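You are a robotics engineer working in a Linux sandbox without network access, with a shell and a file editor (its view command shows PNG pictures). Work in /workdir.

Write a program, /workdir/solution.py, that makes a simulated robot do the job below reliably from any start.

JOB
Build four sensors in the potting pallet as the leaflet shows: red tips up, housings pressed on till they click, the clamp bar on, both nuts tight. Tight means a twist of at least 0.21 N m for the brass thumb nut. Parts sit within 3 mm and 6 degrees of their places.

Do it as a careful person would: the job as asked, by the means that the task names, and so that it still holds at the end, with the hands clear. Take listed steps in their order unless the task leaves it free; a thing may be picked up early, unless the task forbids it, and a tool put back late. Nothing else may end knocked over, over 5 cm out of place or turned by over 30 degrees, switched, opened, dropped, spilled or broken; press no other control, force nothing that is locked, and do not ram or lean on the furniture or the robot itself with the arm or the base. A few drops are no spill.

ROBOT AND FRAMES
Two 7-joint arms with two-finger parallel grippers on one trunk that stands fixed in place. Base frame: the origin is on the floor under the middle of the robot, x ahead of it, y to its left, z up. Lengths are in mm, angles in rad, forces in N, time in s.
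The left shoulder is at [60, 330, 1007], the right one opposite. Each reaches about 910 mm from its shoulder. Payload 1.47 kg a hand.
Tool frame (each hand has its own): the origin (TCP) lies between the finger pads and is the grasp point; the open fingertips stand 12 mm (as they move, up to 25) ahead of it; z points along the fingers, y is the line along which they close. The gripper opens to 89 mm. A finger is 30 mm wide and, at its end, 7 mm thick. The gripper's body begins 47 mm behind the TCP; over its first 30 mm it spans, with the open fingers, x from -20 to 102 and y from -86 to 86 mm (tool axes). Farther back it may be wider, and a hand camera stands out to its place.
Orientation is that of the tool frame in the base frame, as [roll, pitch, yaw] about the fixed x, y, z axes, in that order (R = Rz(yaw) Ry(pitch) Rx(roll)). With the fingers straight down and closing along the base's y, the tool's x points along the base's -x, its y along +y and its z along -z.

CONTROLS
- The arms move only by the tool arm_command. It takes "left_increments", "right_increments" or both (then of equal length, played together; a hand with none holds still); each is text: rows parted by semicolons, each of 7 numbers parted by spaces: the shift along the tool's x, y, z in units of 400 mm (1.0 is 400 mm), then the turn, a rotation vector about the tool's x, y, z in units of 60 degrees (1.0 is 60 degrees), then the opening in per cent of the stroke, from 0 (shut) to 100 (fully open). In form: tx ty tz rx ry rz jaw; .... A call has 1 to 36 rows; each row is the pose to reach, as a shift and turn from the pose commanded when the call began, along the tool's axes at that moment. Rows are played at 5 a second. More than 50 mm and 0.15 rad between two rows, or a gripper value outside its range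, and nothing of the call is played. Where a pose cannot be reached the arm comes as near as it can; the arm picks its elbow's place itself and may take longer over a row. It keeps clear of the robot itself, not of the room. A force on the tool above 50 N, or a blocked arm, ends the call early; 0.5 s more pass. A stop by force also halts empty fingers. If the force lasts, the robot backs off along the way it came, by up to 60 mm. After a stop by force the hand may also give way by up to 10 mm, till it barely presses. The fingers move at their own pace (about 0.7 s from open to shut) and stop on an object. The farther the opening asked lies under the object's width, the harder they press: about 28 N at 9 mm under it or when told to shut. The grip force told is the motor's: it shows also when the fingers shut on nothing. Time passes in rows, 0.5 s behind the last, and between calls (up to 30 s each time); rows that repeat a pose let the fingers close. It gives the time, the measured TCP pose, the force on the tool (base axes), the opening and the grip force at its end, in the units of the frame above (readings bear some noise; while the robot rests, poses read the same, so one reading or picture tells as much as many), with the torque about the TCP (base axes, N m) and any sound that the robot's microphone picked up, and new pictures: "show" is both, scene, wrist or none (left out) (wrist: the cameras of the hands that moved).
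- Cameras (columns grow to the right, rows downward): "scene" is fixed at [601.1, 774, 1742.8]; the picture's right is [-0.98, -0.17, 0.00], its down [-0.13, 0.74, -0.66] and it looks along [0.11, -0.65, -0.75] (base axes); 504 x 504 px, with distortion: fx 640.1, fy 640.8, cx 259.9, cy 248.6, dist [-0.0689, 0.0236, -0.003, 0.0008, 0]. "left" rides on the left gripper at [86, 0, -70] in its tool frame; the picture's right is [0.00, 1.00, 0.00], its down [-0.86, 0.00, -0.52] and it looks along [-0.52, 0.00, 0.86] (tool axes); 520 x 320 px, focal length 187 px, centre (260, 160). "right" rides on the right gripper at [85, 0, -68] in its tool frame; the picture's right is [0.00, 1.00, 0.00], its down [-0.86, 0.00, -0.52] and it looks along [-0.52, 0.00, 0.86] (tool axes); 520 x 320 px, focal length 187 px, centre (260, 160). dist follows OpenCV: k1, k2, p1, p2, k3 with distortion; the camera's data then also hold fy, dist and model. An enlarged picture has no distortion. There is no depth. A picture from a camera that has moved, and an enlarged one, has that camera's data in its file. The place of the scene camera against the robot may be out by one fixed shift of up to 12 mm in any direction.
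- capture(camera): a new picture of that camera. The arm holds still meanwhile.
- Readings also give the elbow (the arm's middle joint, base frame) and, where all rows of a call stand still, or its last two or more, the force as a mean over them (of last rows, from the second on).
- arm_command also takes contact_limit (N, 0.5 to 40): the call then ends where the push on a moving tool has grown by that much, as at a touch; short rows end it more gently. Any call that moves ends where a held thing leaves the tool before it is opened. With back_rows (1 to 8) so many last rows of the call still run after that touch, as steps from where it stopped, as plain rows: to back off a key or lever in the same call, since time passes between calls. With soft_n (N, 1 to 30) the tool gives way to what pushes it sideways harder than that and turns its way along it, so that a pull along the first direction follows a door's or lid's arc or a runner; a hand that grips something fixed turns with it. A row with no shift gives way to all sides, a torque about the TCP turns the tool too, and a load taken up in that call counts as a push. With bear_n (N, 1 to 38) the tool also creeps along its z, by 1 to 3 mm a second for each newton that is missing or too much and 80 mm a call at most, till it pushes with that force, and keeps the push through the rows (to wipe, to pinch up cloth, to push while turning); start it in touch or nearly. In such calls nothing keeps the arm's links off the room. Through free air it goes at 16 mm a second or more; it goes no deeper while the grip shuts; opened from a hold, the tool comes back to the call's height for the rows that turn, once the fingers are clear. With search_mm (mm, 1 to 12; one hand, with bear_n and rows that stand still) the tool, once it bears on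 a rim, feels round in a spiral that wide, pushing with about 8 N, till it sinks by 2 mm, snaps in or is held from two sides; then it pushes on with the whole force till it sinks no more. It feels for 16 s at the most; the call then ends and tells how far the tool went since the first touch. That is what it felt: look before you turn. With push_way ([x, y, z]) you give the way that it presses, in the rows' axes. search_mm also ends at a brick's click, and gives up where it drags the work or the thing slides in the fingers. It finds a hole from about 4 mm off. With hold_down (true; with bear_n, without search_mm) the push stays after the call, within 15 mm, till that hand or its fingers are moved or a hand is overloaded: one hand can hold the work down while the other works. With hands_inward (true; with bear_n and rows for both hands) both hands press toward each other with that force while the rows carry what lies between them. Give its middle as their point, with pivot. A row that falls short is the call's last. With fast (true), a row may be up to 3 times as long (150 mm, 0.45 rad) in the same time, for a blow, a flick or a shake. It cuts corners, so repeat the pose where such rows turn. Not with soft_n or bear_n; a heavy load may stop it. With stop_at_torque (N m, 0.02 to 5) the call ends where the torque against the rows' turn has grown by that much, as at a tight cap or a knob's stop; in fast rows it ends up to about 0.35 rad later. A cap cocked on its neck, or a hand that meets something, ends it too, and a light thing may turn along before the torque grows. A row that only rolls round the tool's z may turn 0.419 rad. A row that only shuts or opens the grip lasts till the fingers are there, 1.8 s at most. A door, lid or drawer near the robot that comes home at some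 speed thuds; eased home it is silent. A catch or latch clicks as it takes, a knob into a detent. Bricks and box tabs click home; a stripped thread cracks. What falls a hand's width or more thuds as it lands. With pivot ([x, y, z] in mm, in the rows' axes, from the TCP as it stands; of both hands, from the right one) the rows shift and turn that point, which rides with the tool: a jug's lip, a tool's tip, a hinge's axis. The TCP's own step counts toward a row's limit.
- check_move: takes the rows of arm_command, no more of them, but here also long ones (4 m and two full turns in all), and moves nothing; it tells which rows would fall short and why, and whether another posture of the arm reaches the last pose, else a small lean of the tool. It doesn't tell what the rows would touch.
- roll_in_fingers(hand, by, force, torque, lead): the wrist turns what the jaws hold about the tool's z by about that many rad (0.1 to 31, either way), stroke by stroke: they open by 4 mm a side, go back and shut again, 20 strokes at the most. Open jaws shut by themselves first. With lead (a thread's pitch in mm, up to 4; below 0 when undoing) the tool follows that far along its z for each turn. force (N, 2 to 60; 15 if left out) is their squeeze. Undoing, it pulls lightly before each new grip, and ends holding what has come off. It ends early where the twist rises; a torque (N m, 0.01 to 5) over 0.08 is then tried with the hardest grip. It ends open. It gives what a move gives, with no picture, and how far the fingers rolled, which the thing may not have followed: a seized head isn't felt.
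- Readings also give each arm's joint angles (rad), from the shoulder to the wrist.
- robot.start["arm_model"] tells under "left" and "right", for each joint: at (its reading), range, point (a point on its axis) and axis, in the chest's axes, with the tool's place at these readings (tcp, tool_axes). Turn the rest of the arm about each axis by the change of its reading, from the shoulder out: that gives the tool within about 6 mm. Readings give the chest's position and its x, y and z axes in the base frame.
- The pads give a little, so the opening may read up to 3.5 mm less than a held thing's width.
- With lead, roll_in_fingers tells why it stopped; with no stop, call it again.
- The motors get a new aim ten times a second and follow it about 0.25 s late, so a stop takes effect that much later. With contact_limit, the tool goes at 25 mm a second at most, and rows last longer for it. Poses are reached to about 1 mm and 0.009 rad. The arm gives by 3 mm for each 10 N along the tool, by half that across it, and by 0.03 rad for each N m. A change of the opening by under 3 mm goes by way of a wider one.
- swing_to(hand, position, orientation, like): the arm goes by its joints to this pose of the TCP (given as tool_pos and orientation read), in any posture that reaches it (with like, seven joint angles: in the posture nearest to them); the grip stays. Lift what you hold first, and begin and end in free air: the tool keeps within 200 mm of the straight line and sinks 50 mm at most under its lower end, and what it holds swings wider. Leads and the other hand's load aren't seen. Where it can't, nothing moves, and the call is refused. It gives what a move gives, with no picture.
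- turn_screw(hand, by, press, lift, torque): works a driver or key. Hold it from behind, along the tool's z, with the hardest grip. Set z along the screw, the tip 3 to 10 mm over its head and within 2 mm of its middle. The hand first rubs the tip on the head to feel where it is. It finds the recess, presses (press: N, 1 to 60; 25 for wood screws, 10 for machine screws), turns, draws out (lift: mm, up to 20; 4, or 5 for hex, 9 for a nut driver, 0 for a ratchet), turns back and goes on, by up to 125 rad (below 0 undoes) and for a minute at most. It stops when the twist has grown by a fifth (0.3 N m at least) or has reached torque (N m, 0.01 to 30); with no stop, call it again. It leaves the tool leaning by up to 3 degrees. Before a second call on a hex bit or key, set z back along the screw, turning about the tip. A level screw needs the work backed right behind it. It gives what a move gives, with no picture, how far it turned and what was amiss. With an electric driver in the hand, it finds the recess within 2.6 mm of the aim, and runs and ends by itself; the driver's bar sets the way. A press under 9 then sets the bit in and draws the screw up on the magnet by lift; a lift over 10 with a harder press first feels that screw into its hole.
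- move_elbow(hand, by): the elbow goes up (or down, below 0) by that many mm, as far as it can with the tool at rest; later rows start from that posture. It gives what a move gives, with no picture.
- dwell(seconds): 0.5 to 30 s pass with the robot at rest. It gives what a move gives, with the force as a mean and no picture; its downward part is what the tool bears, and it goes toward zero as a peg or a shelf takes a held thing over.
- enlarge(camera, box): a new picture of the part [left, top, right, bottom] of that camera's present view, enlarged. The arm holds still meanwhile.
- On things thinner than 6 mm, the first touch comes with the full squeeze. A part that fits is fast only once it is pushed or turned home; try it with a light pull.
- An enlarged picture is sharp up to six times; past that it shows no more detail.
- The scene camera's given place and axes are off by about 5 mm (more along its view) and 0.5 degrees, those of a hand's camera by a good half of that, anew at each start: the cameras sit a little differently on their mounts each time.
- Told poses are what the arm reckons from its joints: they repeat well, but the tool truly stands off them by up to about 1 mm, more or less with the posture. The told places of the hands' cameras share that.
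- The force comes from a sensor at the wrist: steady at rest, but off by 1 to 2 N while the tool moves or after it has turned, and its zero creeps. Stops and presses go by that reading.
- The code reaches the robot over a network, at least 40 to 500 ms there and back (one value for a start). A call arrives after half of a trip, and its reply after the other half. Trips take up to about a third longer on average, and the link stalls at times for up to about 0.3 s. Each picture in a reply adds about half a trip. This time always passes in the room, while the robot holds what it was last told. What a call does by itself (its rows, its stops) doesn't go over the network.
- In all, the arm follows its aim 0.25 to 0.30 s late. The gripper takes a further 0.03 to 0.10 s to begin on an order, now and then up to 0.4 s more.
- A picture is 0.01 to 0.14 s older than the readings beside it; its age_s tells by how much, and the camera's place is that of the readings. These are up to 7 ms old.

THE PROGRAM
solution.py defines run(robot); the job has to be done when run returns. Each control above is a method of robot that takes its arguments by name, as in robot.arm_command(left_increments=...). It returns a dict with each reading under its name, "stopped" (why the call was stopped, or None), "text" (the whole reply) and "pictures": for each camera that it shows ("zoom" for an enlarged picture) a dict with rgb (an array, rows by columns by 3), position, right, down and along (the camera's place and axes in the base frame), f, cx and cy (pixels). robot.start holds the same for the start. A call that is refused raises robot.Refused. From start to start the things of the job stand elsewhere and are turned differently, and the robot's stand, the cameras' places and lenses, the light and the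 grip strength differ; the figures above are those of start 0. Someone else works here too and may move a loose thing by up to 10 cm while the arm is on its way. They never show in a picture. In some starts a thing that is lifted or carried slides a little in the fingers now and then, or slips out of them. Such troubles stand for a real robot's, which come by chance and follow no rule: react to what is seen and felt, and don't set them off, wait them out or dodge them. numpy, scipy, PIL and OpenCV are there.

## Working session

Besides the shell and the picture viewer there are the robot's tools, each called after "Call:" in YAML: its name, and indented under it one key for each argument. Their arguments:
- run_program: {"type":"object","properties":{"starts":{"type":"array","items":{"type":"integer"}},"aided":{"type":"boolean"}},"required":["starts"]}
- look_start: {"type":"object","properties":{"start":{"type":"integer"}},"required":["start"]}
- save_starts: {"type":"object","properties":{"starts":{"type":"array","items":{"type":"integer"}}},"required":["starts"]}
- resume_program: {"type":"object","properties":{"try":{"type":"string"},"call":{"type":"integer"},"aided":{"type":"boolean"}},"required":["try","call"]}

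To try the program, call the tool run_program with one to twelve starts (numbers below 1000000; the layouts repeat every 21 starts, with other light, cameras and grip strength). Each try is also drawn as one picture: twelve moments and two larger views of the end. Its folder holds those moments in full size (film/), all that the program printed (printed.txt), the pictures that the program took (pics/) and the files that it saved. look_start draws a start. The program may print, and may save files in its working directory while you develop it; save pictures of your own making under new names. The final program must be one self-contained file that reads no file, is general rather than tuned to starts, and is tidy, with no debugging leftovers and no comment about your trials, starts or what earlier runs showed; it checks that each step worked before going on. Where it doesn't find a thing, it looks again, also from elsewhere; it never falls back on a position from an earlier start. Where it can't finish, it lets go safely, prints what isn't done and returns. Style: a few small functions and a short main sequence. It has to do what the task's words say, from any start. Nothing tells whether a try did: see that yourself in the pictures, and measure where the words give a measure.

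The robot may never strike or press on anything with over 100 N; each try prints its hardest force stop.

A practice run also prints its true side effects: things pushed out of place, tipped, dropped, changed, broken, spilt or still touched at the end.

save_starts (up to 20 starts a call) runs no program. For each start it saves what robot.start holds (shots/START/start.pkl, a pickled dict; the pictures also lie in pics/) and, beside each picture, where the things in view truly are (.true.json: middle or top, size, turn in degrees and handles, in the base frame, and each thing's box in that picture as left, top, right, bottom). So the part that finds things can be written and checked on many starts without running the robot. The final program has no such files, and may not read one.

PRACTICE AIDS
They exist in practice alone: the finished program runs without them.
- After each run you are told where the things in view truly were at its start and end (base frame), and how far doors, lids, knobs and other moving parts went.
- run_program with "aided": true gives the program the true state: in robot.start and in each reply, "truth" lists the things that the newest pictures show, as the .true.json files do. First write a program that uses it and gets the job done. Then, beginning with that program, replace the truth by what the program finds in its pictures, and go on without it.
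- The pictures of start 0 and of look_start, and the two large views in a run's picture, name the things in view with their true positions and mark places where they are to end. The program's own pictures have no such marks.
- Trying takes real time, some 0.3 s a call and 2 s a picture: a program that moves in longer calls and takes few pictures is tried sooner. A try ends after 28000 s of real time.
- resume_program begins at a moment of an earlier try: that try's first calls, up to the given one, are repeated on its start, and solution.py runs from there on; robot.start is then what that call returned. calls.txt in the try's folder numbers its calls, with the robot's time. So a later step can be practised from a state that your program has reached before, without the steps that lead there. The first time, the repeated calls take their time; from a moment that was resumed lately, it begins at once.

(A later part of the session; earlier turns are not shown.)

```bash
cd /workdir && cat runs/014_start1/log.txt | head -100 && cat t4.py && ls runs
```

```text
[20 t31 v5] calibrated left [8, 8, 8, 8, 8] [-0.49 -1.11 -2.2  -0.23 -0.25  0.17 -0.96  2.84 -0.32 -0.05] 0.06
[39 t58 v11] calibrated right [8, 8, 8, 8, 8] [ 0.95 -1.39 -0.17  0.31 -0.01  0.53  1.03  2.3  -0.85 -0.24] 0.06
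[43 t64 v12] pallet 8 [752.41  16.96 760.  ] 2.27 0.13
[47 t69 v13] pallet 7 [752.46  18.08 760.  ] 2.06 0.20
[48 t72 v13] bar 12 [870.92 -49.24 760.22] -3.13 0.17 0.70
[48 t72 v13] pinch left 10.98 [875.26  74.7  744.  ] [150.64 -30.45  12.78]
[48 t72 v13] pinch right 64.83 [ 860.64 -173.97  744.  ] [-162.81  -28.88  -11.62]
[56 t90 v13] pushes [2.61 2.31] [ 0.26  1.21 -0.06] [-0.04 -0.76  0.8 ]
[57 t91 v13] pushes [4.12 4.13] [0.47 2.65 0.01] [ 0.28 -2.08  0.9 ]
[58 t92 v13] pushes [5.41 5.54] [0.98 3.78 0.  ] [ 0.57 -3.62  1.08]
[59 t94 v13] pushes [6.32 6.86] [ 1.15  5.24 -0.03] [ 0.71 -5.07  1.17]
[60 t95 v13] pushes [8.13 8.03] [1.28 6.37 0.16] [ 0.84 -6.49  1.16]
[64 t100 v15] pallet 7 [752.57  16.9  760.  ] 2.42 0.12
[64 t100 v15] pallet 8 [752.69  17.59 760.  ] 2.06 0.35
[64 t100 v15] bar 7 [703.4   17.53 855.49] 1.67 0.47 0.79
[66 t103 v15] above [ 1.31  6.79 -1.31] [-0.4  6.5 -0.4] [-0.02 -6.63 -2.27] [ 0.4 -6.9 -0.7]
[67 t108 v15] stirred [ 0.68  6.27 -1.3 ] [-0.2  6.5 -0.5] [-0.12 -6.53 -2.17] [ 0.1 -6.6 -0.7]
[69 t108 v17] bar 8 [752.78  16.5  832.02] 2.24 0.01 0.65
[70 t111 v17] down [ 0.53  6.49 -0.69] [0.2 6.7 0. ] [ 0.48 -6.23 -1.56] [ 0.3 -6.6 -0.1]
[78 t126 v18] pallet 4 [752.35  17.06 760.  ] 2.32 0.10
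[78 t126 v18] bar edge [-1.5, -1.5, -1.8, -2.0]
[78 t126 v18] BAR DONE
[84 t132 v20] [(0.754212, array([604.83,  78.37, 752.  ])), (0.70916134, array([641., 136., 752.])), (0.0, array([ 420.4, -159.6,  752. ])), (0.0, array([ 420.4, -159.6,  752. ])), (0.0, array([ 420.4, -159.6,  752. ])), (0.0, array([ 420.4, -159.6,  752. ]))]
[88 t137 v21] pick nut yellow 0.51 [641.24 135.49 752.  ] [ 0.24 -0.51  0.  ]
[91 t142 v21] gripped True 28.10 [  0.19  -0.18 -10.33] [ 0.2  0.2 -0.3]
[95 t148 v22] pallet 4 [752.46  16.81 760.  ] 2.25 0.29
[98 t152 v23] in hand nut 0.64 [-0.05 -0.19 -2.  ] 28.10
[99 t153 v23] above [-0.18 -0.02 -0.  ] 835.00 [ 0.1  0.1 -0.2] [-0.03  0.04 -0.02] -0.02 28.10
[100 t155 v23] down [-0.08  0.18 -0.3 ] 832.70 [-0.1  0.1 -0.8] [-0.01 -0.04  0.  ] -0.00 28.10
[101 t156 v23] down [0.02 0.28 0.5 ] 831.50 [-0.1 -0.1 -0.7] [ 0.01 -0.03  0.01] 0.01 28.10
[102 t158 v23] down [ 0.12 -0.02 -0.1 ] 828.90 [ 0.   0.2 -0.7] [-0.02 -0.01 -0.01] -0.01 28.10
[103 t159 v23] down [ 0.02 -0.12 -0.2 ] 826.80 [ 0.  -0.1 -0.7] [ 0.01 -0.02  0.02] 0.02 28.10
[104 t160 v23] down [0.02 0.28 0.7 ] 825.70 [ 0.2  0.3 -0.1] [-0.04  0.06 -0.03] -0.03 28.10
[105 t163 v23] turned [-0.44  0.4  -0.3 ] 824.40 [ 0.5  0.  -2.2] [-0.01  0.08 -0.02] -0.02 28.10
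[106 t165 v23] pulled [ 0.13 -0.68 -1.91] 826.79 [ 0.1 -0.7 -7.2] [ 0.1   0.03 -0.04] -0.04 28.10
[107 t167 v23] pushed [ 0.6   0.33 -0.2 ] 824.50 [-0.4  0.9 -3.1] [-0.03  0.08 -0.01] -0.01 28.10
[111 t170 v24] (0.62085307, array([748.29, 125.17, 831.5 ])) [748.22 124.73 760.  ]
[111 t170 v24] NUT ON
[114 t179 v24] shut [-0.23 -0.52  0.33] 819.33 [ 0.7 -0.3  0.4] [-0.11  0.02 -0.02] -0.02 27.70
[115 t183 v24] stroke 0 True [0.1  1.59 0.23] 818.83 [-2.   3.9 -0.3] [0.05 0.02 0.02] 0.02 27.70
[118 t189 v25] (0.3534484, array([749.48, 125.48, 836.5 ]))
[119 t191 v25] shut [-0.17 -0.42  0.01] 819.01 [-1.2  0.6  0. ] [ 0.06 -0.04 -0.02] -0.02 27.70
[120 t195 v25] stroke 1 True [-0.03  1.47  0.45] 819.05 [-0.9  1.7 -0.4] [ 0.03 -0.02 -0.01] -0.01 27.70
[123 t202 v25] shut [-0.22 -0.04  0.33] 819.33 [ 0.1 -0.1  0.1] [0.05 0.02 0.03] 0.03 27.70
[124 t205 v25] stroke 2 True [-0.1   0.83  0.32] 818.92 [ 0.7  2.  -0.4] [-0.02  0.06 -0.01] -0.01 27.30
[127 t212 v25] shut [-0.11  0.45  0.43] 819.43 [0.3 0.1 0.2] [0.   0.05 0.02] 0.02 27.30
[128 t216 v25] stroke 3 True [-0.45  0.37  0.55] 819.15 [-2.2  1.1  0.8] [-0.02 -0.03  0.01] 0.01 27.30
[131 t222 v25] shut [-0.23  0.56  0.12] 819.12 [-2.   1.9  0.2] [ 0.03  0.01 -0.01] -0.01 27.30
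[132 t226 v25] stroke 4 True [-0.45  0.2   0.33] 818.93 [-1.8  0.6  0. ] [ 0.08  0.06 -0.01] -0.01 27.30
[135 t232 v25] shut [-0.3   0.27  0.35] 819.35 [-1.6  1.2  0.4] [0.06 0.11 0.04] 0.04 27.30
[136 t236 v25] stroke 5 True [-0.26  0.64  0.45] 819.05 [-2.1  0.4 -0.1] [ 0.05  0.04 -0.02] -0.02 27.30
[139 t242 v25] shut [-0.1   0.29 -0.07] 818.93 [-1.6  2.   0. ] [ 0.05  0.03 -0.01] -0.01 27.30
[140 t246 v25] stroke 6 True [-0.26  0.28  0.03] 818.63 [-2.4 -0.1  0. ] [0.09 0.01 0.  ] -0.00 27.30
[143 t251 v26] (0.39215344, array([748.97, 125.6 , 834.  ]))
[144 t254 v26] shut [-0.09  0.32  0.12] 819.12 [-0.6  0.7  0.5] [0.11 0.09 0.02] 0.02 26.90
[145 t258 v26] stroke 7 True [0.14 0.22 0.12] 818.72 [-2.3 -0.2 -0.2] [ 0.02 -0.03  0.  ] -0.00 26.90
[148 t264 v26] shut [0.02 0.37 0.4 ] 819.40 [-1.6  0.9  0.5] [-0.04 -0.03 -0.03] -0.03 26.90
[149 t268 v26] stroke 8 True [0.07 0.44 0.51] 819.11 [-1.2  0.   1. ] [ 0.04  0.1  -0.01] -0.01 26.90
[152 t275 v26] shut [0.22 0.51 0.02] 819.02 [-1.1  0.6 -0.4] [0.04 0.01 0.01] 0.01 26.90
[153 t278 v26] stroke 9 True [0.24 0.38 0.13] 818.73 [-2.1 -0.5  0. ] [ 0.07  0.01 -0.02] -0.02 26.90
[156 t285 v26] shut [0.23 0.34 0.35] 819.35 [-0.9  1.1  0.3] [0.06 0.02 0.  ] 0.00 26.90
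[157 t289 v26] stroke 10 True [0.28 0.29 0.33] 818.93 [-2.2 -0.8  0.6] [ 0.12  0.01 -0.01] -0.01 26.90
[160 t295 v26] shut [0.32 0.39 0.11] 819.11 [-0.8  0.2  0.2] [-0.01 -0.02 -0.01] -0.01 26.90
[161 t299 v26] stroke 11 True [0.24 0.08 0.01] 818.61 [-2.3 -1.3  0.5] [0.1  0.01 0.  ] -0.00 26.90
[164 t306 v26] shut [0.34 0.58 0.15] 819.15 [-1.4  0.4  0.1] [ 0.04 -0.07  0.  ] 0.00 27.30
[165 t310 v26] stroke 12 True [ 0.15 -0.02  0.23] 818.83 [-2.5 -0.6  1.1] [0.04 0.04 0.  ] -0.00 26.90
[168 t315 v27] (0.42546463, array([748.47, 126.04, 832.  ]))
[169 t317 v27] shut [ 0.63  0.8  -0.35] 818.65 [-0.4  1.   0.8] [0.   0.1  0.01] 0.01 26.90
[170 t321 v27] stroke 13 True [ 0.19 -0.01 -0.27] 818.33 [-1.6 -1.5  0. ] [ 0.03  0.   -0.01] -0.01 26.90
[173 t327 v27] shut [1.07 0.9  0.12] 819.12 [-1.5  2.   0.2] [-0.03  0.03  0.  ] 0.00 27.30
[174 t331 v27] stroke 14 True [ 0.07 -0.65 -0.18] 818.42 [-2.2 -2.5  0. ] [ 0.09 -0.04  0.02] 0.02 27.30
[177 t338 v27] shut [ 0.68  1.31 -0.14] 818.86 [-2.   1.7  0.8] [ 0.    0.02 -0.01] -0.00 27.30
[178 t341 v27] stroke 15 True [ 0.05 -0.56 -0.38] 818.22 [-2.9 -2.1  0. ] [ 0.09 -0.02  0.04] 0.04 27.30
[181 t348 v27] shut [ 0.48  0.88 -0.25] 818.75 [-1.7  1.7 -0.2] [ 0.01 -0.01  0.  ] 0.00 27.30
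[182 t352 v27] stroke 16 True [ 0.36 -0.05 -0.37] 818.23 [-2.2 -1.3  0. ] [ 0.07  0.06 -0.02] -0.02 27.30
[185 t358 v27] shut [0.91 1.34 0.13] 819.13 [-1.6  1.2  0.2] [-0.01  0.02  0.  ] 0.00 27.30
[186 t361 v27]   >> arm_command stopped in row 11 (left hand): the torque grew by the amount asked; the commanded pose is now the measured one
[186 t361 v27] stroke 17 False [-0.95  0.3   0.37] 819.10 [ 0.3 -0.9 -0.1] [-0.06  0.   -0.05] -0.05 27.30
[187 t362 v27] more [-0.9   0.26  0.27] 819.01 [-0.3  0.2  0.1] [-0.15  0.07  0.27] 0.27 27.70
[188 t363 v27] more [-0.78  0.19  0.27] 819.01 [-0.8 -1.1 -0.1] [-0.01 -0.02  0.24] 0.24 27.70
[189 t364 v27] more [-0.68  0.16  0.35] 819.09 [ 1.8 -2.5  0. ] [ 0.04 -0.05  0.16] 0.16 28.10
[190 t365 v27] more [-1.04  0.48  0.35] 819.09 [-0.3 -0.7  0. ] [0.04 0.   0.14] 0.14 28.10
[191 t366 v27] more [-1.02  0.47  0.35] 819.09 [-1.  -1.1  0. ] [0.01 0.01 0.14] 0.14 28.10
[192 t367 v27] more [-0.82  0.26  0.24] 818.98 [-0.5 -0.9  0.1] [0.   0.01 0.11] 0.11 28.10
[193 t368 v27] open [-0.81  0.27  0.24] 818.98 [0.2 0.  0.5] [ 0.03  0.04 -0.01] -0.01 37.80

def turn(hand, centre, angle, drop=0.0, step=0.14, **options):
    count = int(abs(angle) / step) + 1
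    return play({hand: [(centre + turned(UP*angle*k) @ (hand.aim - centre) - UP*drop*k, turned(UP*angle*k) @ hand.aim_axes) for k in [*np.arange(1, count+1)/count, 1.0]]}, **options)

def twist(hand, centre):
    return (hand.torque + np.cross((hand.tcp - centre)/1000, hand.force))[2]

def trial(robot):
    st = Station(robot)
    for h in st.hands: h.park()
    for h in st.hands: st.pallet = calibrate(h)
    fit_bar(st)
    note("BAR DONE")
    h = st.left
    c = np.array([610., 30, BENCH])
    found = candidates(survey(h, c), NUT, "yellow", c, [752])
    note(found)
    g = max(found[:2], key=lambda f: f[1][1])[1]
    pick(h, NUT, "yellow", g, h.bearing(g))
    az = h.bearing(st.pallet.at(108))
    st.track_pallet(h, 108, leaning(az + rad(25)))
    stud = st.pallet.at(108)
    h.move(level(stud, CLEAR)); h.move(level(stud, STUD_TOP + 12))
    off = in_hand(h, NUT, "yellow")
    h.move(level(stud - off, STUD_TOP + 6))
    def say(w): note(w, h.tip - h.aim, h.tip[2], h.force, h.torque, twist(h, stud), h.opening)
    say("above")
    for k in range(5):
        h.move(h.aim - UP*2, step=1); say("down")
        if h.force[2] > 2.5: break
    turn(h, stud, -rad(65), 0.3); say("turned")
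    h.move(h.aim + UP*4, step=1); say("pulled")
    h.move(h.aim - UP*4, step=1); say("pushed")
    h.move(level(h.aim, h.tip[2])); h.set_jaw(38); h.move(h.aim + UP*15)
    v = h.look(level(stud, 841), 5); note(find_top(v, NUT, "yellow", level(stud, 841), 5, np.arange(826, 846, 0.5)), stud)
    note("NUT ON")
    axes = leaning(az + rad(60), rad(20))
    tip = level(stud, 819) - heading(az + rad(60)) * 5
    h.move(tip + UP*35, axes); h.move(tip, step=6)
    for k in range(45):
        h.set_jaw(0); say("shut")
        free = turn(h, stud, -rad(120), 0.4, stop_at_torque=0.25); say(f"stroke {k} {free}")
        if not free: break
        h.set_jaw(38)
        turn(h, stud, rad(120), -0.4)
        if k % 6 == 0:
            v = h.look(level(stud, 835), 4); note(find_top(v, NUT, "yellow", level(stud, 835), 8, np.arange(826, 846, 0.5))) 
    for k in range(6):
        turn(h, stud, -rad(3)); say("more")
        if twist(h, stud) > 0.32: break
    h.set_jaw(38); say("open"); h.move(h.aim + UP*30); h.look(level(stud, 828), 4); h.park()
002_start0
003_start0
004_start0
004_start1
004_start4
005_start1
006_start1
007_start1
008_start1
009_start1
010_start1
011_start1
012_start1
013_start1
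013_start19
014_start1
```

```bash
cd /workdir && cat main.py
```

```text
"""Loads the potting pallet: feet, cores, coils, housings, clamp bar, thumb nuts.

Lengths are in mm in the base frame. The work lies beyond the reach of an upright hand, so the
hands lean 45 degrees outward. The lower corner of the fingers (the "tip") then grips a part, and
the hand's camera looks straight down on it.
"""
from collections import namedtuple

import cv2
import numpy as np
from scipy.optimize import least_squares
from scipy.spatial.transform import Rotation

UP = np.array([0.0, 0.0, 1.0])
rad = np.radians

# The hand, in tool axes.
TIP = np.array([-14.8, 0.0, 24.8])
CAMERA_AT = np.array([86.0, 0.0, -70.0])
CAMERA_AXES = Rotation.from_euler("xyz", [-31.13, 0, 90], degrees=True).as_matrix()
SHOULDER = np.array([60.0, 330.0, 1007.0])
POSTURE = [0.2, 0.6, 0.0, 1.7, 0.0, 0.2, 0.0]
LEAN = rad(45)

# The bench and the pallet; places on the pallet count along it, to the left.
BENCH = 740.0
DECK = BENCH + 20
CLEAR = BENCH + 135
NESTS = (66.0, 22.0, -22.0, -66.0)
STUDS = (108.0, -108.0)
MARKS = [(along, across) for along in NESTS for across in (28.0, -28.0)]
MARK_SIZE = np.array([24.0, 9.0])

# rings: circles on the top face; face: radius at which that face shows its colour;
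# depth: how far the tip reaches below the top; tray: height that the part stands on;
# seat: height of its foot when built in; entry: height of its foot where it begins to go in.
Part = namedtuple("Part", "name width height rings face depth tray seat entry")
FOOT = Part("foot", 26, 20, (5.15, 6.1, 9.7, 10.4), 8.0, 13.0, BENCH + 22, DECK - 6, DECK)
CORE = Part("core", 10, 40, (4.25, 5.0), 2.5, 19.0, BENCH + 5, DECK + 2, DECK + 14)
COIL = Part("coil", 19, 22, (5.4, 6.1, 9.5), 7.7, 17.0, BENCH + 8, DECK + 14, DECK + 42)
HOUSING = Part("housing", 26, 51, (6.3, 7.4, 8.0), 9.5, 30.0, BENCH + 8, DECK + 9, DECK + 42)
NUT = Part("nut", 28, 12, (3.6, 14.0), 9.0, 10.0, BENCH, DECK + 69, DECK + 69)

# The clamp bar, and the height of its top when it is on.
BAR_SIZE = np.array([240.0, 30.0])
BAR_THICKNESS = 8.0
BAR_ON = DECK + 56
STUD_TOP = DECK + 69


class Trouble(Exception):
    """A step could not be done."""


def note(*words):
    pass


def heading(angle):
    return np.array([np.cos(angle), np.sin(angle), 0.0])


def level(point, height):
    return np.array([point[0], point[1], height])


def leaning(azimuth, lean=LEAN):
    """Tool axes for fingers that lean toward the azimuth and close level, the camera on top."""
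    z = heading(azimuth) * np.sin(lean) - UP * np.cos(lean)
    y = heading(azimuth - np.pi / 2)
    return np.column_stack([np.cross(y, z), y, z])


def turned(rotvec):
    return Rotation.from_rotvec(rotvec).as_matrix()


class Frame(namedtuple("Frame", "middle azimuth slope", defaults=[0.0])):
    """An oblong thing; the azimuth points across it, away from the robot; it rises to the left."""

    def way(self):
        return heading(self.azimuth + np.pi / 2) + UP * self.slope

    def at(self, along, across=0.0):
        return self.middle + along * self.way() + across * heading(self.azimuth)

    def raised(self, height, across=0.0):
        return Frame(level(self.at(0.0, across), height), self.azimuth)

    def changed(self, x):
        x = np.pad(x, (0, 5 - len(x)))
        return Frame(self.middle + x[[0, 1, 3]], self.azimuth + x[2] / 100, self.slope + x[4] / 100)


# ---------------------------------------------------------------- seeing

class View:
    """A picture from a hand's camera, placed by the tool's pose and the camera's mount."""

    def __init__(self, picture, tcp, axes, mount):
        self.picture, self.tcp, self.axes = picture, tcp, axes
        self.centre = np.array([picture["cx"], picture["cy"]])
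        self.eye = tcp + axes @ (CAMERA_AT + mount[:3])
        self.turn = axes @ CAMERA_AXES @ turned(mount[3:] / 100)

    def pixel(self, points):
        rays = (points - self.eye) @ self.turn
        return self.centre + self.picture["f"] * rays[..., :2] / rays[..., 2:]

    def point(self, pixel, height):
        ray = self.turn @ np.append((pixel - self.centre) / self.picture["f"], 1.0)
        return self.eye + ray * (height - self.eye[2]) / ray[2]

    def align(self, seen, true):
        """Moves the camera so that a frame seen in one place lies in another."""
        spin = turned(UP * (true.azimuth - seen.azimuth))
        self.eye, self.turn = true.middle + spin @ (self.eye - seen.middle), spin @ self.turn

    def plan(self, frame, half, step):
        """The level patch round a frame as seen from above, and the place of each of its cells."""
        along, across = (np.arange(-round(h / step), round(h / step) + 1) * step for h in half)
        places = frame.at(along[None, :, None], across[:, None, None])
        pixels = (self.pixel(places) - 0.5).astype(np.float32)
        image = cv2.remap(self.picture["rgb"].astype(np.float32), pixels, None, cv2.INTER_LINEAR,
                          borderValue=(np.nan,) * 3)
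        return image, places


def tint(image, colour):
    """How strongly each pixel shows a colour: about 0 for grey, 0.3 and more for the colour."""
    red, green, blue = np.moveaxis(np.nan_to_num(image), -1, 0)
    strength = {"yellow": np.minimum(red - blue, 1.5 * (green - blue)), "blue": blue - red,
                "red": red - np.maximum(green, blue)}[colour]
    return strength / (red + green + blue + 20)


def ring_kernel(radii, step, width):
    reach = int((max(radii) + 2 * width) / step) + 1
    y, x = np.mgrid[-reach:reach + 1, -reach:reach + 1] * step
    rings = [np.exp(-0.5 * ((np.hypot(x, y) - radius) / width) ** 2) for radius in radii]
    return sum(ring / ring.sum() for ring in rings) / len(rings), np.arctan2(y, x)


def roundness(image, radii, step):
    """For each cell, how much of the circles with these radii round it is edge (0 to 1)."""
    smooth = cv2.GaussianBlur(np.log(image + 20), (0, 0), 1.0)
    gy, gx = (np.nan_to_num(g) for g in np.gradient(smooth, axis=(0, 1)))
    cosine, sine = (gx * gx - gy * gy).mean(-1), (2 * gx * gy).mean(-1)
    slope = np.hypot(cosine, sine) ** 0.5 + 1e-6
    weight = 1 / (slope * (slope + 0.04))
    ring, angle = ring_kernel(radii, step, max(step, 0.2))
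    return (cv2.filter2D(cosine * weight, -1, ring * np.cos(2 * angle))
            + cv2.filter2D(sine * weight, -1, ring * np.sin(2 * angle)))


def likeness(view, part, colour, centre, half, step):
    """For each place round a centre, how well the top of this part shows there."""
    margin = round((max(*part.rings, part.face) + 2) / step)
    image, places = view.plan(Frame(centre, 0.0), (half + margin * step,) * 2, step)
    face = ring_kernel([part.face], step, 0.5)[0]
    if colour == "grey":
        coloured = np.max([tint(image, c) for c in ("yellow", "blue", "red")], axis=0) > 0.16
        share = 1 - cv2.filter2D(coloured.astype(np.float32), -1, ring_kernel([2, part.face], step, 1)[0])
    else:
        share = cv2.filter2D((tint(image, colour) > (0.08 if part is CORE else 0.16)).astype(np.float32), -1, face)
    inner = np.s_[margin:-margin, margin:-margin]
    return (roundness(image, part.rings, step) * np.clip(4 * share - 2.4, 0, 1))[inner], places[inner]


def peak(scores, places):
    """The best score and its place, finer than a cell."""
    row, column = np.unravel_index(np.argmax(scores), scores.shape)
    near = np.s_[max(row - 2, 0):row + 3, max(column - 2, 0):column + 3]
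    weight = np.clip(scores[near] - 0.85 * scores[row, column], 0, None) + 1e-9
    return scores[row, column], np.tensordot(weight, places[near], 2) / weight.sum()


def find_top(view, part, colour, guess, half, heights):
    """The score and the place of a part's top near a guess, at the best of these heights."""
    _, rough = peak(*likeness(view, part, colour, guess, half, 0.4))
    pixel = view.pixel(rough)
    found = [peak(*likeness(view, part, colour, view.point(pixel, z), 1.5, 0.15)) for z in heights]
    return max(found, key=lambda item: item[0])


def find_pallet(view):
    """The pallet's rough frame from its eight coloured marks, or None."""
    best, frame = 0.08, None
    for azimuth in rad(np.arange(-45, 46, 2.5)):
        image, places = view.plan(Frame(np.array([720.0, 0.0, DECK]), azimuth), (280, 220), 2.0)
        marked = cv2.blur(np.maximum(tint(image, "yellow"), tint(image, "blue")), (11, 3))
        marked -= np.maximum(np.roll(marked, 5, 0), np.roll(marked, -5, 0))
        votes = np.sort([np.roll(marked, (-int(b / 2), -int(a / 2)), (0, 1)) for a, b in MARKS], axis=0)
        score, place = peak(votes[1:5].mean(0), places)
        if score > best:
            best, frame = score, Frame(place, azimuth)
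    return frame


def find_marks(view, pallet):
    """The marks that show whole: {(along, across): (place, colour)}."""
    marks, sizes, step = {}, {}, 0.25
    for mark in MARKS:
        image, places = view.plan(Frame(pallet.at(*mark), pallet.azimuth), (21, 13), step)
        image = cv2.GaussianBlur(np.nan_to_num(image), (0, 0), 1.0)
        middle = tuple(n // 2 for n in image.shape[:2])
        colour = max(("yellow", "blue"), key=lambda c: tint(image, c)[middle])
        if tint(image, colour)[middle] < 0.12:
            continue
        strength = (image[..., 0] - image[..., 2]) * (1 if colour == "yellow" else -1)
        patch = strength > (strength[middle] + np.median(strength)) / 2
        labels = cv2.connectedComponents(patch.astype(np.uint8))[1]
        cells = np.argwhere(labels == labels[middle])
        size = np.sqrt(12 * np.abs(np.linalg.eigvalsh(np.cov(cells.T * step, bias=True))))[::-1]
        if np.abs(size - MARK_SIZE).max() < 3 and len(cells) * step ** 2 > 0.98 * size.prod():
            marks[mark], sizes[mark] = (places[tuple(cells.T)].mean(0), colour), size
    usual = np.median([*sizes.values(), MARK_SIZE - 0.5], axis=0)
    return {mark: marks[mark] for mark in marks if np.abs(sizes[mark] - usual).max() < 0.7}


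def fit_frame(frame, sightings, freedoms):
    """The frame that best puts each (view, spot on it, pixel), and the worst miss.

    With 3 freedoms it stays at its height; with 5 it may also rise and slope."""
    def misses(x):
        places = [frame.changed(x).at(*spot) for _, spot, _ in sightings]
        return np.ravel([(view.point(pixel, place[2]) - place)[:2]
                         for (view, _, pixel), place in zip(sightings, places)])

    fit = least_squares(lambda x: np.append(misses(x), 0.02 * x), np.zeros(freedoms), loss="soft_l1", f_scale=0.2)
    return frame.changed(fit.x), np.abs(misses(fit.x)).max()


def locate_pallet(view, guess):
    """The pallet's exact frame and the colours of its marks, or None."""
    marks = find_marks(view, guess)
    if len(marks) < 4:
        guess = find_pallet(view) or guess
        marks = find_marks(view, guess)
    if len(marks) < 3 or np.ptp([along for along, _ in marks]) < 80:
        return None
    pallet, miss = fit_frame(guess, [(view, mark, view.pixel(marks[mark][0])) for mark in marks], 3)
    note("pallet", len(marks), pallet.middle, np.degrees(pallet.azimuth), miss)
    return (pallet, {mark[0]: colour for mark, (_, colour) in marks.items()}) if miss < 1.0 else None


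def find_bar(view):
    """The rough frame of the red bar, or None."""
    image, places = view.plan(Frame(np.array([780.0, 0.0, DECK]), 0.0), (360, 250), 1.5)
    count, labels = cv2.connectedComponents((tint(image, "red") > 0.22).astype(np.uint8))
    for label in range(1, count):
        middle, size, angle = cv2.minAreaRect(places[labels == label][:, :2].astype(np.float32))
        if np.all(np.abs(sorted(size, reverse=True) - BAR_SIZE) < [35, 15]):
            azimuth = (angle + (90 if size[0] > size[1] else 0) + 90) % 180 - 90
            return Frame(level(middle, DECK), rad(azimuth))
    return None


def find_holes(view, bar):
    """What shows through the bar's holes: its middle lies half way down each hole."""
    image, places = view.plan(bar, (150, 40), 0.25)
    red = cv2.GaussianBlur(tint(image, "red"), (0, 0), 1.5) > 0.26
    count, labels, stats, _ = cv2.connectedComponentsWithStats((~red).astype(np.uint8))
    for label in range(1, count):
        if 20 < stats[label, cv2.CC_STAT_AREA] * 0.25 ** 2 < 290:
            place = places[labels == label].mean(0)
            along = min(NESTS + STUDS, key=lambda along: np.linalg.norm(bar.at(along) - place))
            if np.linalg.norm(bar.at(along) - place) < 18:
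                yield view, (along, 0.0), view.pixel(place)


def locate_bar(views, guess):
    """The exact frame of the bar's top, or None."""
    middle = guess._replace(middle=guess.middle - UP * BAR_THICKNESS / 2)
    sightings = [sighting for view in views for sighting in find_holes(view, middle)]
    if len({spot for _, spot, _ in sightings}) < 3:
        return None
    middle, miss = fit_frame(middle, sightings, 5)
    note("bar", len(sightings), middle.middle + UP * 4, np.degrees(middle.azimuth), np.degrees(middle.slope), miss)
    return middle._replace(middle=middle.middle + UP * BAR_THICKNESS / 2) if miss < 2.5 else None


def shows_bar_on(view, pallet):
    """Whether the bar's far edge runs where it does when the bar lies on the housings."""
    image, _ = view.plan(Frame(level(pallet.at(0, 15), BAR_ON), pallet.azimuth), (100, 6), 0.25)
    widths = (tint(image, "red") > 0.26).sum(0) * 0.25 - 6
    note("bar edge", [round(float(np.median(part)), 1) for part in np.array_split(widths, 4)])
    return all(abs(np.median(part)) < 2.2 for part in np.array_split(widths, 4))


# ---------------------------------------------------------------- moving

def clearance(tip, axes, jaw, points):
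    """How far a hand stays from the nearest of these points; below 0 it strikes one."""
    pad = jaw / 2
    blocks = np.array([[(-15, pad, 7), (15, pad + 7, 25)], [(-15, pad, -28), (15, pad + 12, 7)],
                       [(-12, pad, -47), (12, 58 + pad / 2, -28)], [(-20, 0, -90), (20, 50, -47)],
                       [(-54, 0, -128), (40, 30, -82)], [(-40, 0, -250), (40, 40, -88)]])
    local = (points - tip) @ axes + TIP
    local[:, 1] = np.abs(local[:, 1])
    gaps = np.maximum(blocks[:, :1] - local, local - blocks[:, 1:])
    return (np.linalg.norm(np.maximum(gaps, 0), axis=-1) + np.minimum(gaps.max(-1), 0)).min()


def rim(centre, radius):
    return [centre + radius * heading(angle) for angle in rad(np.arange(0, 360, 15))]


def play(tracks, **options):
    """Plays {hand: poses} together; tells whether they ran to their end."""
    hands = list(tracks)
    for first in range(0, len(tracks[hands[0]]), 36):
        batches = {hand: tracks[hand][first:first + 36] for hand in hands}
        rows = {hand.name + "_increments": hand.rows(batches[hand]) for hand in hands}
        reply = hands[0].robot.arm_command(**rows, **options)
        for hand in hands:
            hand.follow(batches[hand], reply)
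        if reply["stopped"]:
            return False
    return True


def shift(hands, ways, step, **options):
    """Shifts hands together, each by its own way."""
    count = int(np.linalg.norm(ways, axis=1).max() / step) + 1
< truncated lines 326-361 >
..., ahead) < 646.5

    def rows(self, poses):
        lines = []
        for tip, axes in poses:
            way = self.aim_axes.T @ (tip - axes @ TIP - self.aim) + TIP
            turn = Rotation.from_matrix(self.aim_axes.T @ axes).as_rotvec()
            numbers = [*way / 400, *turn / rad(60), min(self.jaw / 0.89, 100)]
            lines.append(" ".join(f"{n:.6f}" for n in numbers))
        return "; ".join(lines)

    def follow(self, poses, reply):
        """Takes up a reply; after a stop, the aim lies as far along the poses as the hand got."""
        self.read(reply)
        if not reply["stopped"]:
            self.aim, self.aim_axes = poses[-1]
            return
        way = poses[-1][0] - self.aim
        self.aim = self.aim + way * ((self.tip - self.aim) @ way) / max(way @ way, 1e-6)
        self.aim_axes = min([axes for _, axes in poses], key=lambda axes: np.abs(axes - self.axes).sum())

    def move(self, tip, axes=None, step=30.0, **options):
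        """Goes straight to a pose; tells whether it got there."""
        turn = Rotation.from_matrix((self.aim_axes if axes is None else axes) @ self.aim_axes.T).as_rotvec()
        count = int(max(np.linalg.norm(tip - self.aim) / step, np.linalg.norm(turn) / 0.1)) + 1
        return play({self: [(self.aim + (tip - self.aim) * share, turned(turn * share) @ self.aim_axes)
                            for share in [*np.arange(1, count + 1) / count, 1.0]]}, **options)

    def swing(self, tip, axes):
        """Goes through free air by the joints, which also restores the arm's usual posture."""
        self.read(self.robot.swing_to(hand=self.name, position=(tip - axes @ TIP).tolist(), like=POSTURE,
                                      orientation=Rotation.from_matrix(axes).as_euler("xyz").tolist()))
        self.aim, self.aim_axes = tip, axes

    def set_jaw(self, width):
        self.jaw = width
        play({self: [(self.aim, self.aim_axes)] * 2})

    def rise(self, height=CLEAR):
        if self.aim[2] < height - 1:
            self.move(level(self.aim, height), step=15)

    def park(self):
        self.rise()
        self.swing(np.array([560.0, 330.0 * self.side, 970.0]), leaning(0.0, rad(30)))

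    def look(self, point, zoom):
        """An enlarged picture round a point."""
        size = np.array([520, 320])
        pixel = View(self.lens, self.tcp, self.axes, self.mount).pixel(point)
        half = size / zoom / 2
        pixel = np.clip(pixel, half, size - half)
        box = [int(round(n)) for n in (*(pixel - half), *(pixel + half))]
        picture = self.robot.enlarge(camera=self.name, box=box)["pictures"]["zoom"]
        return View(picture, self.tcp, self.axes, self.mount)

    def look_from(self, point, azimuth, lean, distance, zoom):
        """Swings so that the camera faces a point from a distance, and looks."""
        axes = leaning(azimuth, lean)
        self.swing(point - axes @ (CAMERA_AXES[:, 2] * distance + CAMERA_AT - TIP), axes)
        self.set_jaw(89)
        return self.look(point, zoom)


# ---------------------------------------------------------------- the pallet

def search_pallet(hand):
    for x, y, azimuth in ((700, 20, 20), (730, 70, 0), (660, -50, 35)):
        spot = np.array([x, y * hand.side, DECK])
        pallet = find_pallet(hand.look_from(spot, -rad(azimuth) * hand.side, rad(30), 330, 1.7))
        if pallet:
            return pallet
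    raise Trouble("the pallet was not found")


def calibrate(hand):
    """Finds how the camera sits on the hand from views of the pallet's marks; gives the pallet."""
    for _ in range(3):
        pallet, sightings = search_pallet(hand), []
        for azimuth, lean, distance in ((25, 30, 250), (-15, 45, 240), (60, 45, 240), (25, 60, 260), (20, 25, 320)):
            view = hand.look_from(pallet.middle, -rad(azimuth) * hand.side, rad(lean), distance, distance / 115)
            marks = find_marks(view, find_pallet(view) or pallet)
            if len(marks) >= 4:
                sightings.append((view, {mark: view.pixel(place) for mark, (place, _) in marks.items()}))

        def misses(x):
            frame, out = pallet.changed(x[6:]), [0.15 * x[9:], 0.015 * x[:3], 0.12 * x[3:6]]
            for seen, pixels in sightings:
                view = View(seen.picture, seen.tcp, seen.axes, x[:6])
                off = np.array([view.point(pixels[mark], frame.middle[2]) - frame.at(*mark) for mark in pixels])
                out.append((off - 0.88 * off.mean(0))[:, :2].ravel())  # each pose of the arm has its own error
            return np.concatenate(out)

        fit = least_squares(misses, np.zeros(10), loss="soft_l1", f_scale=0.3)
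        note("calibrated", hand.name, [len(s[1]) for s in sightings], fit.x, fit.fun.std())
        if len(sightings) >= 4 and fit.fun.std() < 0.25:
            hand.mount = fit.x[:6]
            hand.park()
            return pallet.changed(fit.x[6:9])
    raise Trouble(f"the {hand.name} camera could not be calibrated")


class Station:
    """The two hands and what is known of the pallet."""

    def __init__(self, robot):
        self.hands = self.left, self.right = Hand(robot, "left"), Hand(robot, "right")
        self.pallet, self.colours = None, {}

    def see_pallet(self, view):
        found = locate_pallet(view, self.pallet)
        if found:
            self.pallet = found[0]
            self.colours.update(found[1])
        return bool(found)

    def track_pallet(self, hand, along, axes):
        """Looks at the pallet from before a place on it, whatever the hand holds."""
        for back, height in ((75, CLEAR), (90, CLEAR + 30), (60, CLEAR + 60), (110, CLEAR + 90)):
            hand.move(level(self.pallet.at(along / 2, -back), height), axes)
            if self.see_pallet(hand.look(self.pallet.middle, 2.4 if height == CLEAR else 1.6)):
                return
        raise Trouble("the pallet's marks could not be seen")

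    def outline(self, without=None):
        """Points on the highest edges of the loaded pallet."""
        rims = [(along, DECK + height, radius) for along in NESTS for height, radius in ((60, 8), (48, 13))]
        rims += [(along, DECK + height, radius) for along in STUDS for height, radius in ((69, 4), (49, 8))]
        return np.vstack([rim(level(self.pallet.at(along), z), radius) for along, z, radius in rims if along != without])

    def axes_at(self, hand, along):
        """How a hand stands at a nest: at the ends it turns its knuckles away from the stud."""
        return leaning(self.pallet.azimuth + rad(12) * (np.sign(along) if 44 < abs(along) < 100 else -hand.side))


# ---------------------------------------------------------------- the clamp bar

def search_bar(station):
    """Looks for the bar with each hand in turn."""
    for x, y in ((830, 0), (790, 90), (790, -90), (700, 0)):
        views = []
        for hand in station.hands:
            views.append(hand.look_from(np.array([x, y, DECK]), -rad(15) * hand.side, rad(42), 300, 1.7))
            station.see_pallet(views[-1])
            hand.park()
        rough = find_bar(views[0]) or find_bar(views[1])
        bar = rough and locate_bar(views, rough)
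        if bar:
            return bar.raised(DECK) if max(abs(bar.at(along)[2] - DECK) for along in STUDS) < 4 else bar
    raise Trouble("the clamp bar was not found")


def pinch_pose(hand, bar, obstacles):
    """The clearest pose in which shut fingers slant under the bar's end, or None."""
    end = bar.at(120 * hand.side)
    outward = bar.way() * hand.side
    options = []
    for roll in rad([10, 15, 20, 25] if end[2] > BENCH + 16 else [0]):
        for lean in rad(np.arange(14, 48)):
            axes = turned(-heading(bar.azimuth) * roll * hand.side) @ leaning(bar.azimuth, lean)
            back = min(3 / np.tan(lean) - 3 * np.tan(lean), 11)
            tip = end + outward * (7 / np.cos(roll) - 8 * np.tan(roll)) - heading(bar.azimuth) * back
            tip[2] = max(end[2] - 16, BENCH + 1.2)
            if all(hand.reaches(tip + outward * gap + UP * z, axes) for gap in (-6, 7) for z in (0, 110)):
                room = min(clearance(tip + outward * gap, axes, 0, obstacles) for gap in (0, 7))
                options.append((min(room, 12) - 20 * abs(roll - rad(15)) - 10 * abs(lean - rad(30)), room, tip, axes))
    if options: note("pinch", hand.name, *max(options, key=lambda option: option[0])[1:3], np.degrees(Rotation.from_matrix(max(options, key=lambda option: option[0])[3]).as_euler("xyz")))
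    return max(options, key=lambda option: option[0])[2:] if options else None


def pinch_bar(hands, bar, poses):
    """Takes the bar between the shut fingers of both hands; tells whether they press on it."""
    inward = np.array([-bar.way() * hand.side for hand in hands])
    for hand, (tip, axes), way in zip(hands, poses, inward):
        hand.set_jaw(0)
        hand.swing(level(tip - way * 7, CLEAR) - heading(bar.azimuth) * 50, axes)
        hand.move(level(tip - way * 7, tip[2] + 100))
    if not shift(hands, [-UP * 100] * 2, 5, contact_limit=5):
        return False
    zeros = np.array([hand.force for hand in hands])
    shift(hands, inward * 9, 3)
    for _ in range(8):
        pushes = ((zeros - [hand.force for hand in hands]) * inward).sum(1)
        note("pushes", pushes, *[hand.tip - hand.aim for hand in hands])
        if pushes.min() > 7:
            return True
        shift(hands, inward * 1.5, 1.5)
    return False


def carry(hands, start, goal, step=20.0):
    """Moves the hands as one, so that the frame which they hold goes to the goal."""
    turn, way = np.cross(start.way(), goal.way()), goal.middle - start.middle
    turn *= np.arctan2(np.linalg.norm(turn), start.way() @ goal.way()) / (np.linalg.norm(turn) + 1e-12)
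    count = int(max(np.linalg.norm(way) / step, np.linalg.norm(turn) / 0.04)) + 1
    play({hand: [(start.middle + way * share + turned(turn * share) @ (hand.aim - start.middle),
                  turned(turn * share) @ hand.aim_axes) for share in [*np.arange(1, count + 1) / count, 1.0]]
          for hand in hands})
    return goal


def stir(hands, drop, radius, rows):
    """Lowers the hands together while they go round in small circles."""
    shares = np.arange(1, rows + 1) / rows
    ways = [heading(share * rows * np.pi / 3) * radius * np.sin(share * np.pi) - UP * drop * share for share in shares]
    play({hand: [(hand.aim + way, hand.aim_axes) for way in ways + ways[-1:]] for hand in hands})


def held_bar(hands, guess):
    return locate_bar([hand.look(guess.at(50 * hand.side), 2.2) for hand in hands], guess)


def thread_bar(station, hands, bar):
    """Brings the held bar down over the studs and the housings; tells whether it is on."""
    for _ in range(3):
        bar = carry(hands, bar, bar.raised(STUD_TOP + 30))
        bar = carry(hands, bar, station.pallet.raised(STUD_TOP + 30, -50))
        views = [hand.look(level(station.pallet.at(40 * hand.side, -28), DECK + 55), 1.7) for hand in hands]
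        for view, pallet in [(view, station.pallet) for view in views if station.see_pallet(view)]:
            view.align(pallet, station.pallet)
        bar = locate_bar(views, bar)
        if not bar:
            return False
        bar = carry(hands, bar, station.pallet.raised(STUD_TOP + 30))
        bar = carry(hands, bar, station.pallet.raised(STUD_TOP + 11), 5)
        note("above", *[x for hand in hands for x in (hand.tip - hand.aim, hand.force)])
        stir(hands, 9, 0.8, 18)
        note("stirred", *[x for hand in hands for x in (hand.tip - hand.aim, hand.force)])
        bar = held_bar(hands, station.pallet.raised(STUD_TOP + 2))
        if not bar:
            return False
        if max(bar.at(along)[2] for along in STUDS) < STUD_TOP + 5.5:
            stir(hands, bar.middle[2] - BAR_ON + 1, 0.4, 12)
            note("down", *[x for hand in hands for x in (hand.tip - hand.aim, hand.force)])
            return True
    return False


def bar_is_on(station, hand):
    view = hand.look_from(level(station.pallet.middle, BAR_ON), station.pallet.azimuth, rad(62), 290, 1.9)
    hand.park()
    return station.see_pallet(view) and shows_bar_on(view, station.pallet)


def fit_bar(station):
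    for _ in range(4):
        bar, hands = search_bar(station), station.hands
        poses = [pinch_pose(hand, bar, station.outline()) for hand in hands]
        if not all(poses):
            raise Trouble("the clamp bar lies out of reach")
        if pinch_bar(hands, bar, poses):
            thread_bar(station, hands, bar)
        shift(hands, [(hand.tip - hand.aim) * [1, 1, 0] + station.pallet.way() * hand.side * 7 for hand in hands], 2)
        shift(hands, [UP * max(CLEAR - hand.aim[2], 0) for hand in hands], 15)
        for hand in hands:
            hand.park()
        if bar_is_on(station, station.left):
            return
    raise Trouble("the clamp bar did not go on")


# ---------------------------------------------------------------- round parts

def survey(hand, centre):
    """Two views of the bench round a place, from its left and its right."""
    hand.rise()
    views = []
    for side in (-45, 45):
        eye = centre + [10, side, 330]
        axes = leaning(hand.bearing(centre), rad(25))
        hand.swing(eye - axes @ (CAMERA_AT - TIP), axes)
        hand.set_jaw(89)
        views.append(hand.look(centre + [15, 0, 0], 1.9))
    return views


def candidates(views, part, colour, centre, heights):
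    """Tops of this part that all views agree on, the best first."""
    found = []
    for height in heights:
        maps = [likeness(view, part, colour, level(centre, height), 190, 0.6) for view in views]
        scores = np.min([cv2.dilate(score, np.ones((3, 3))) for score, _ in maps], axis=0)
        for _ in range(6):
            score, place = peak(scores, maps[0][1])
            found.append((score, place))
            scores[np.linalg.norm(maps[0][1] - place, axis=-1) < 9] = 0
    return sorted(found, key=lambda item: -item[0])


def in_hand(hand, part, colour):
    """Where the top of the held part is, from the tip."""
    top = hand.tip + UP * part.depth
    score, place = find_top(hand.look(top, 5), part, colour, top, 9, top[2] + np.arange(-9, 4.1, 1.0))
    note("in hand", part.name, score, place - top, hand.opening)
    return place - hand.tip


def pick(hand, part, colour, guess, azimuth):
    hand.rise()
    hand.set_jaw(part.width + 22)
    hand.swing(level(guess, CLEAR), leaning(azimuth))
    hand.move(level(guess, CLEAR - 40))
    score, top = find_top(hand.look(guess, 5), part, colour, guess, 14, [guess[2]])
    note("pick", part.name, colour, score, top, top - guess)
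    hand.jaw = part.width + 10
    hand.move(top + UP * 8)
    free = hand.move(top - UP * part.depth, step=4, contact_limit=6)
    hand.set_jaw(0)
    note("gripped", free, hand.opening, hand.tip - top, hand.force)
    hand.move(hand.aim + UP * 24, step=6)
    hand.rise()


def run(robot):
    station = Station(robot)
```

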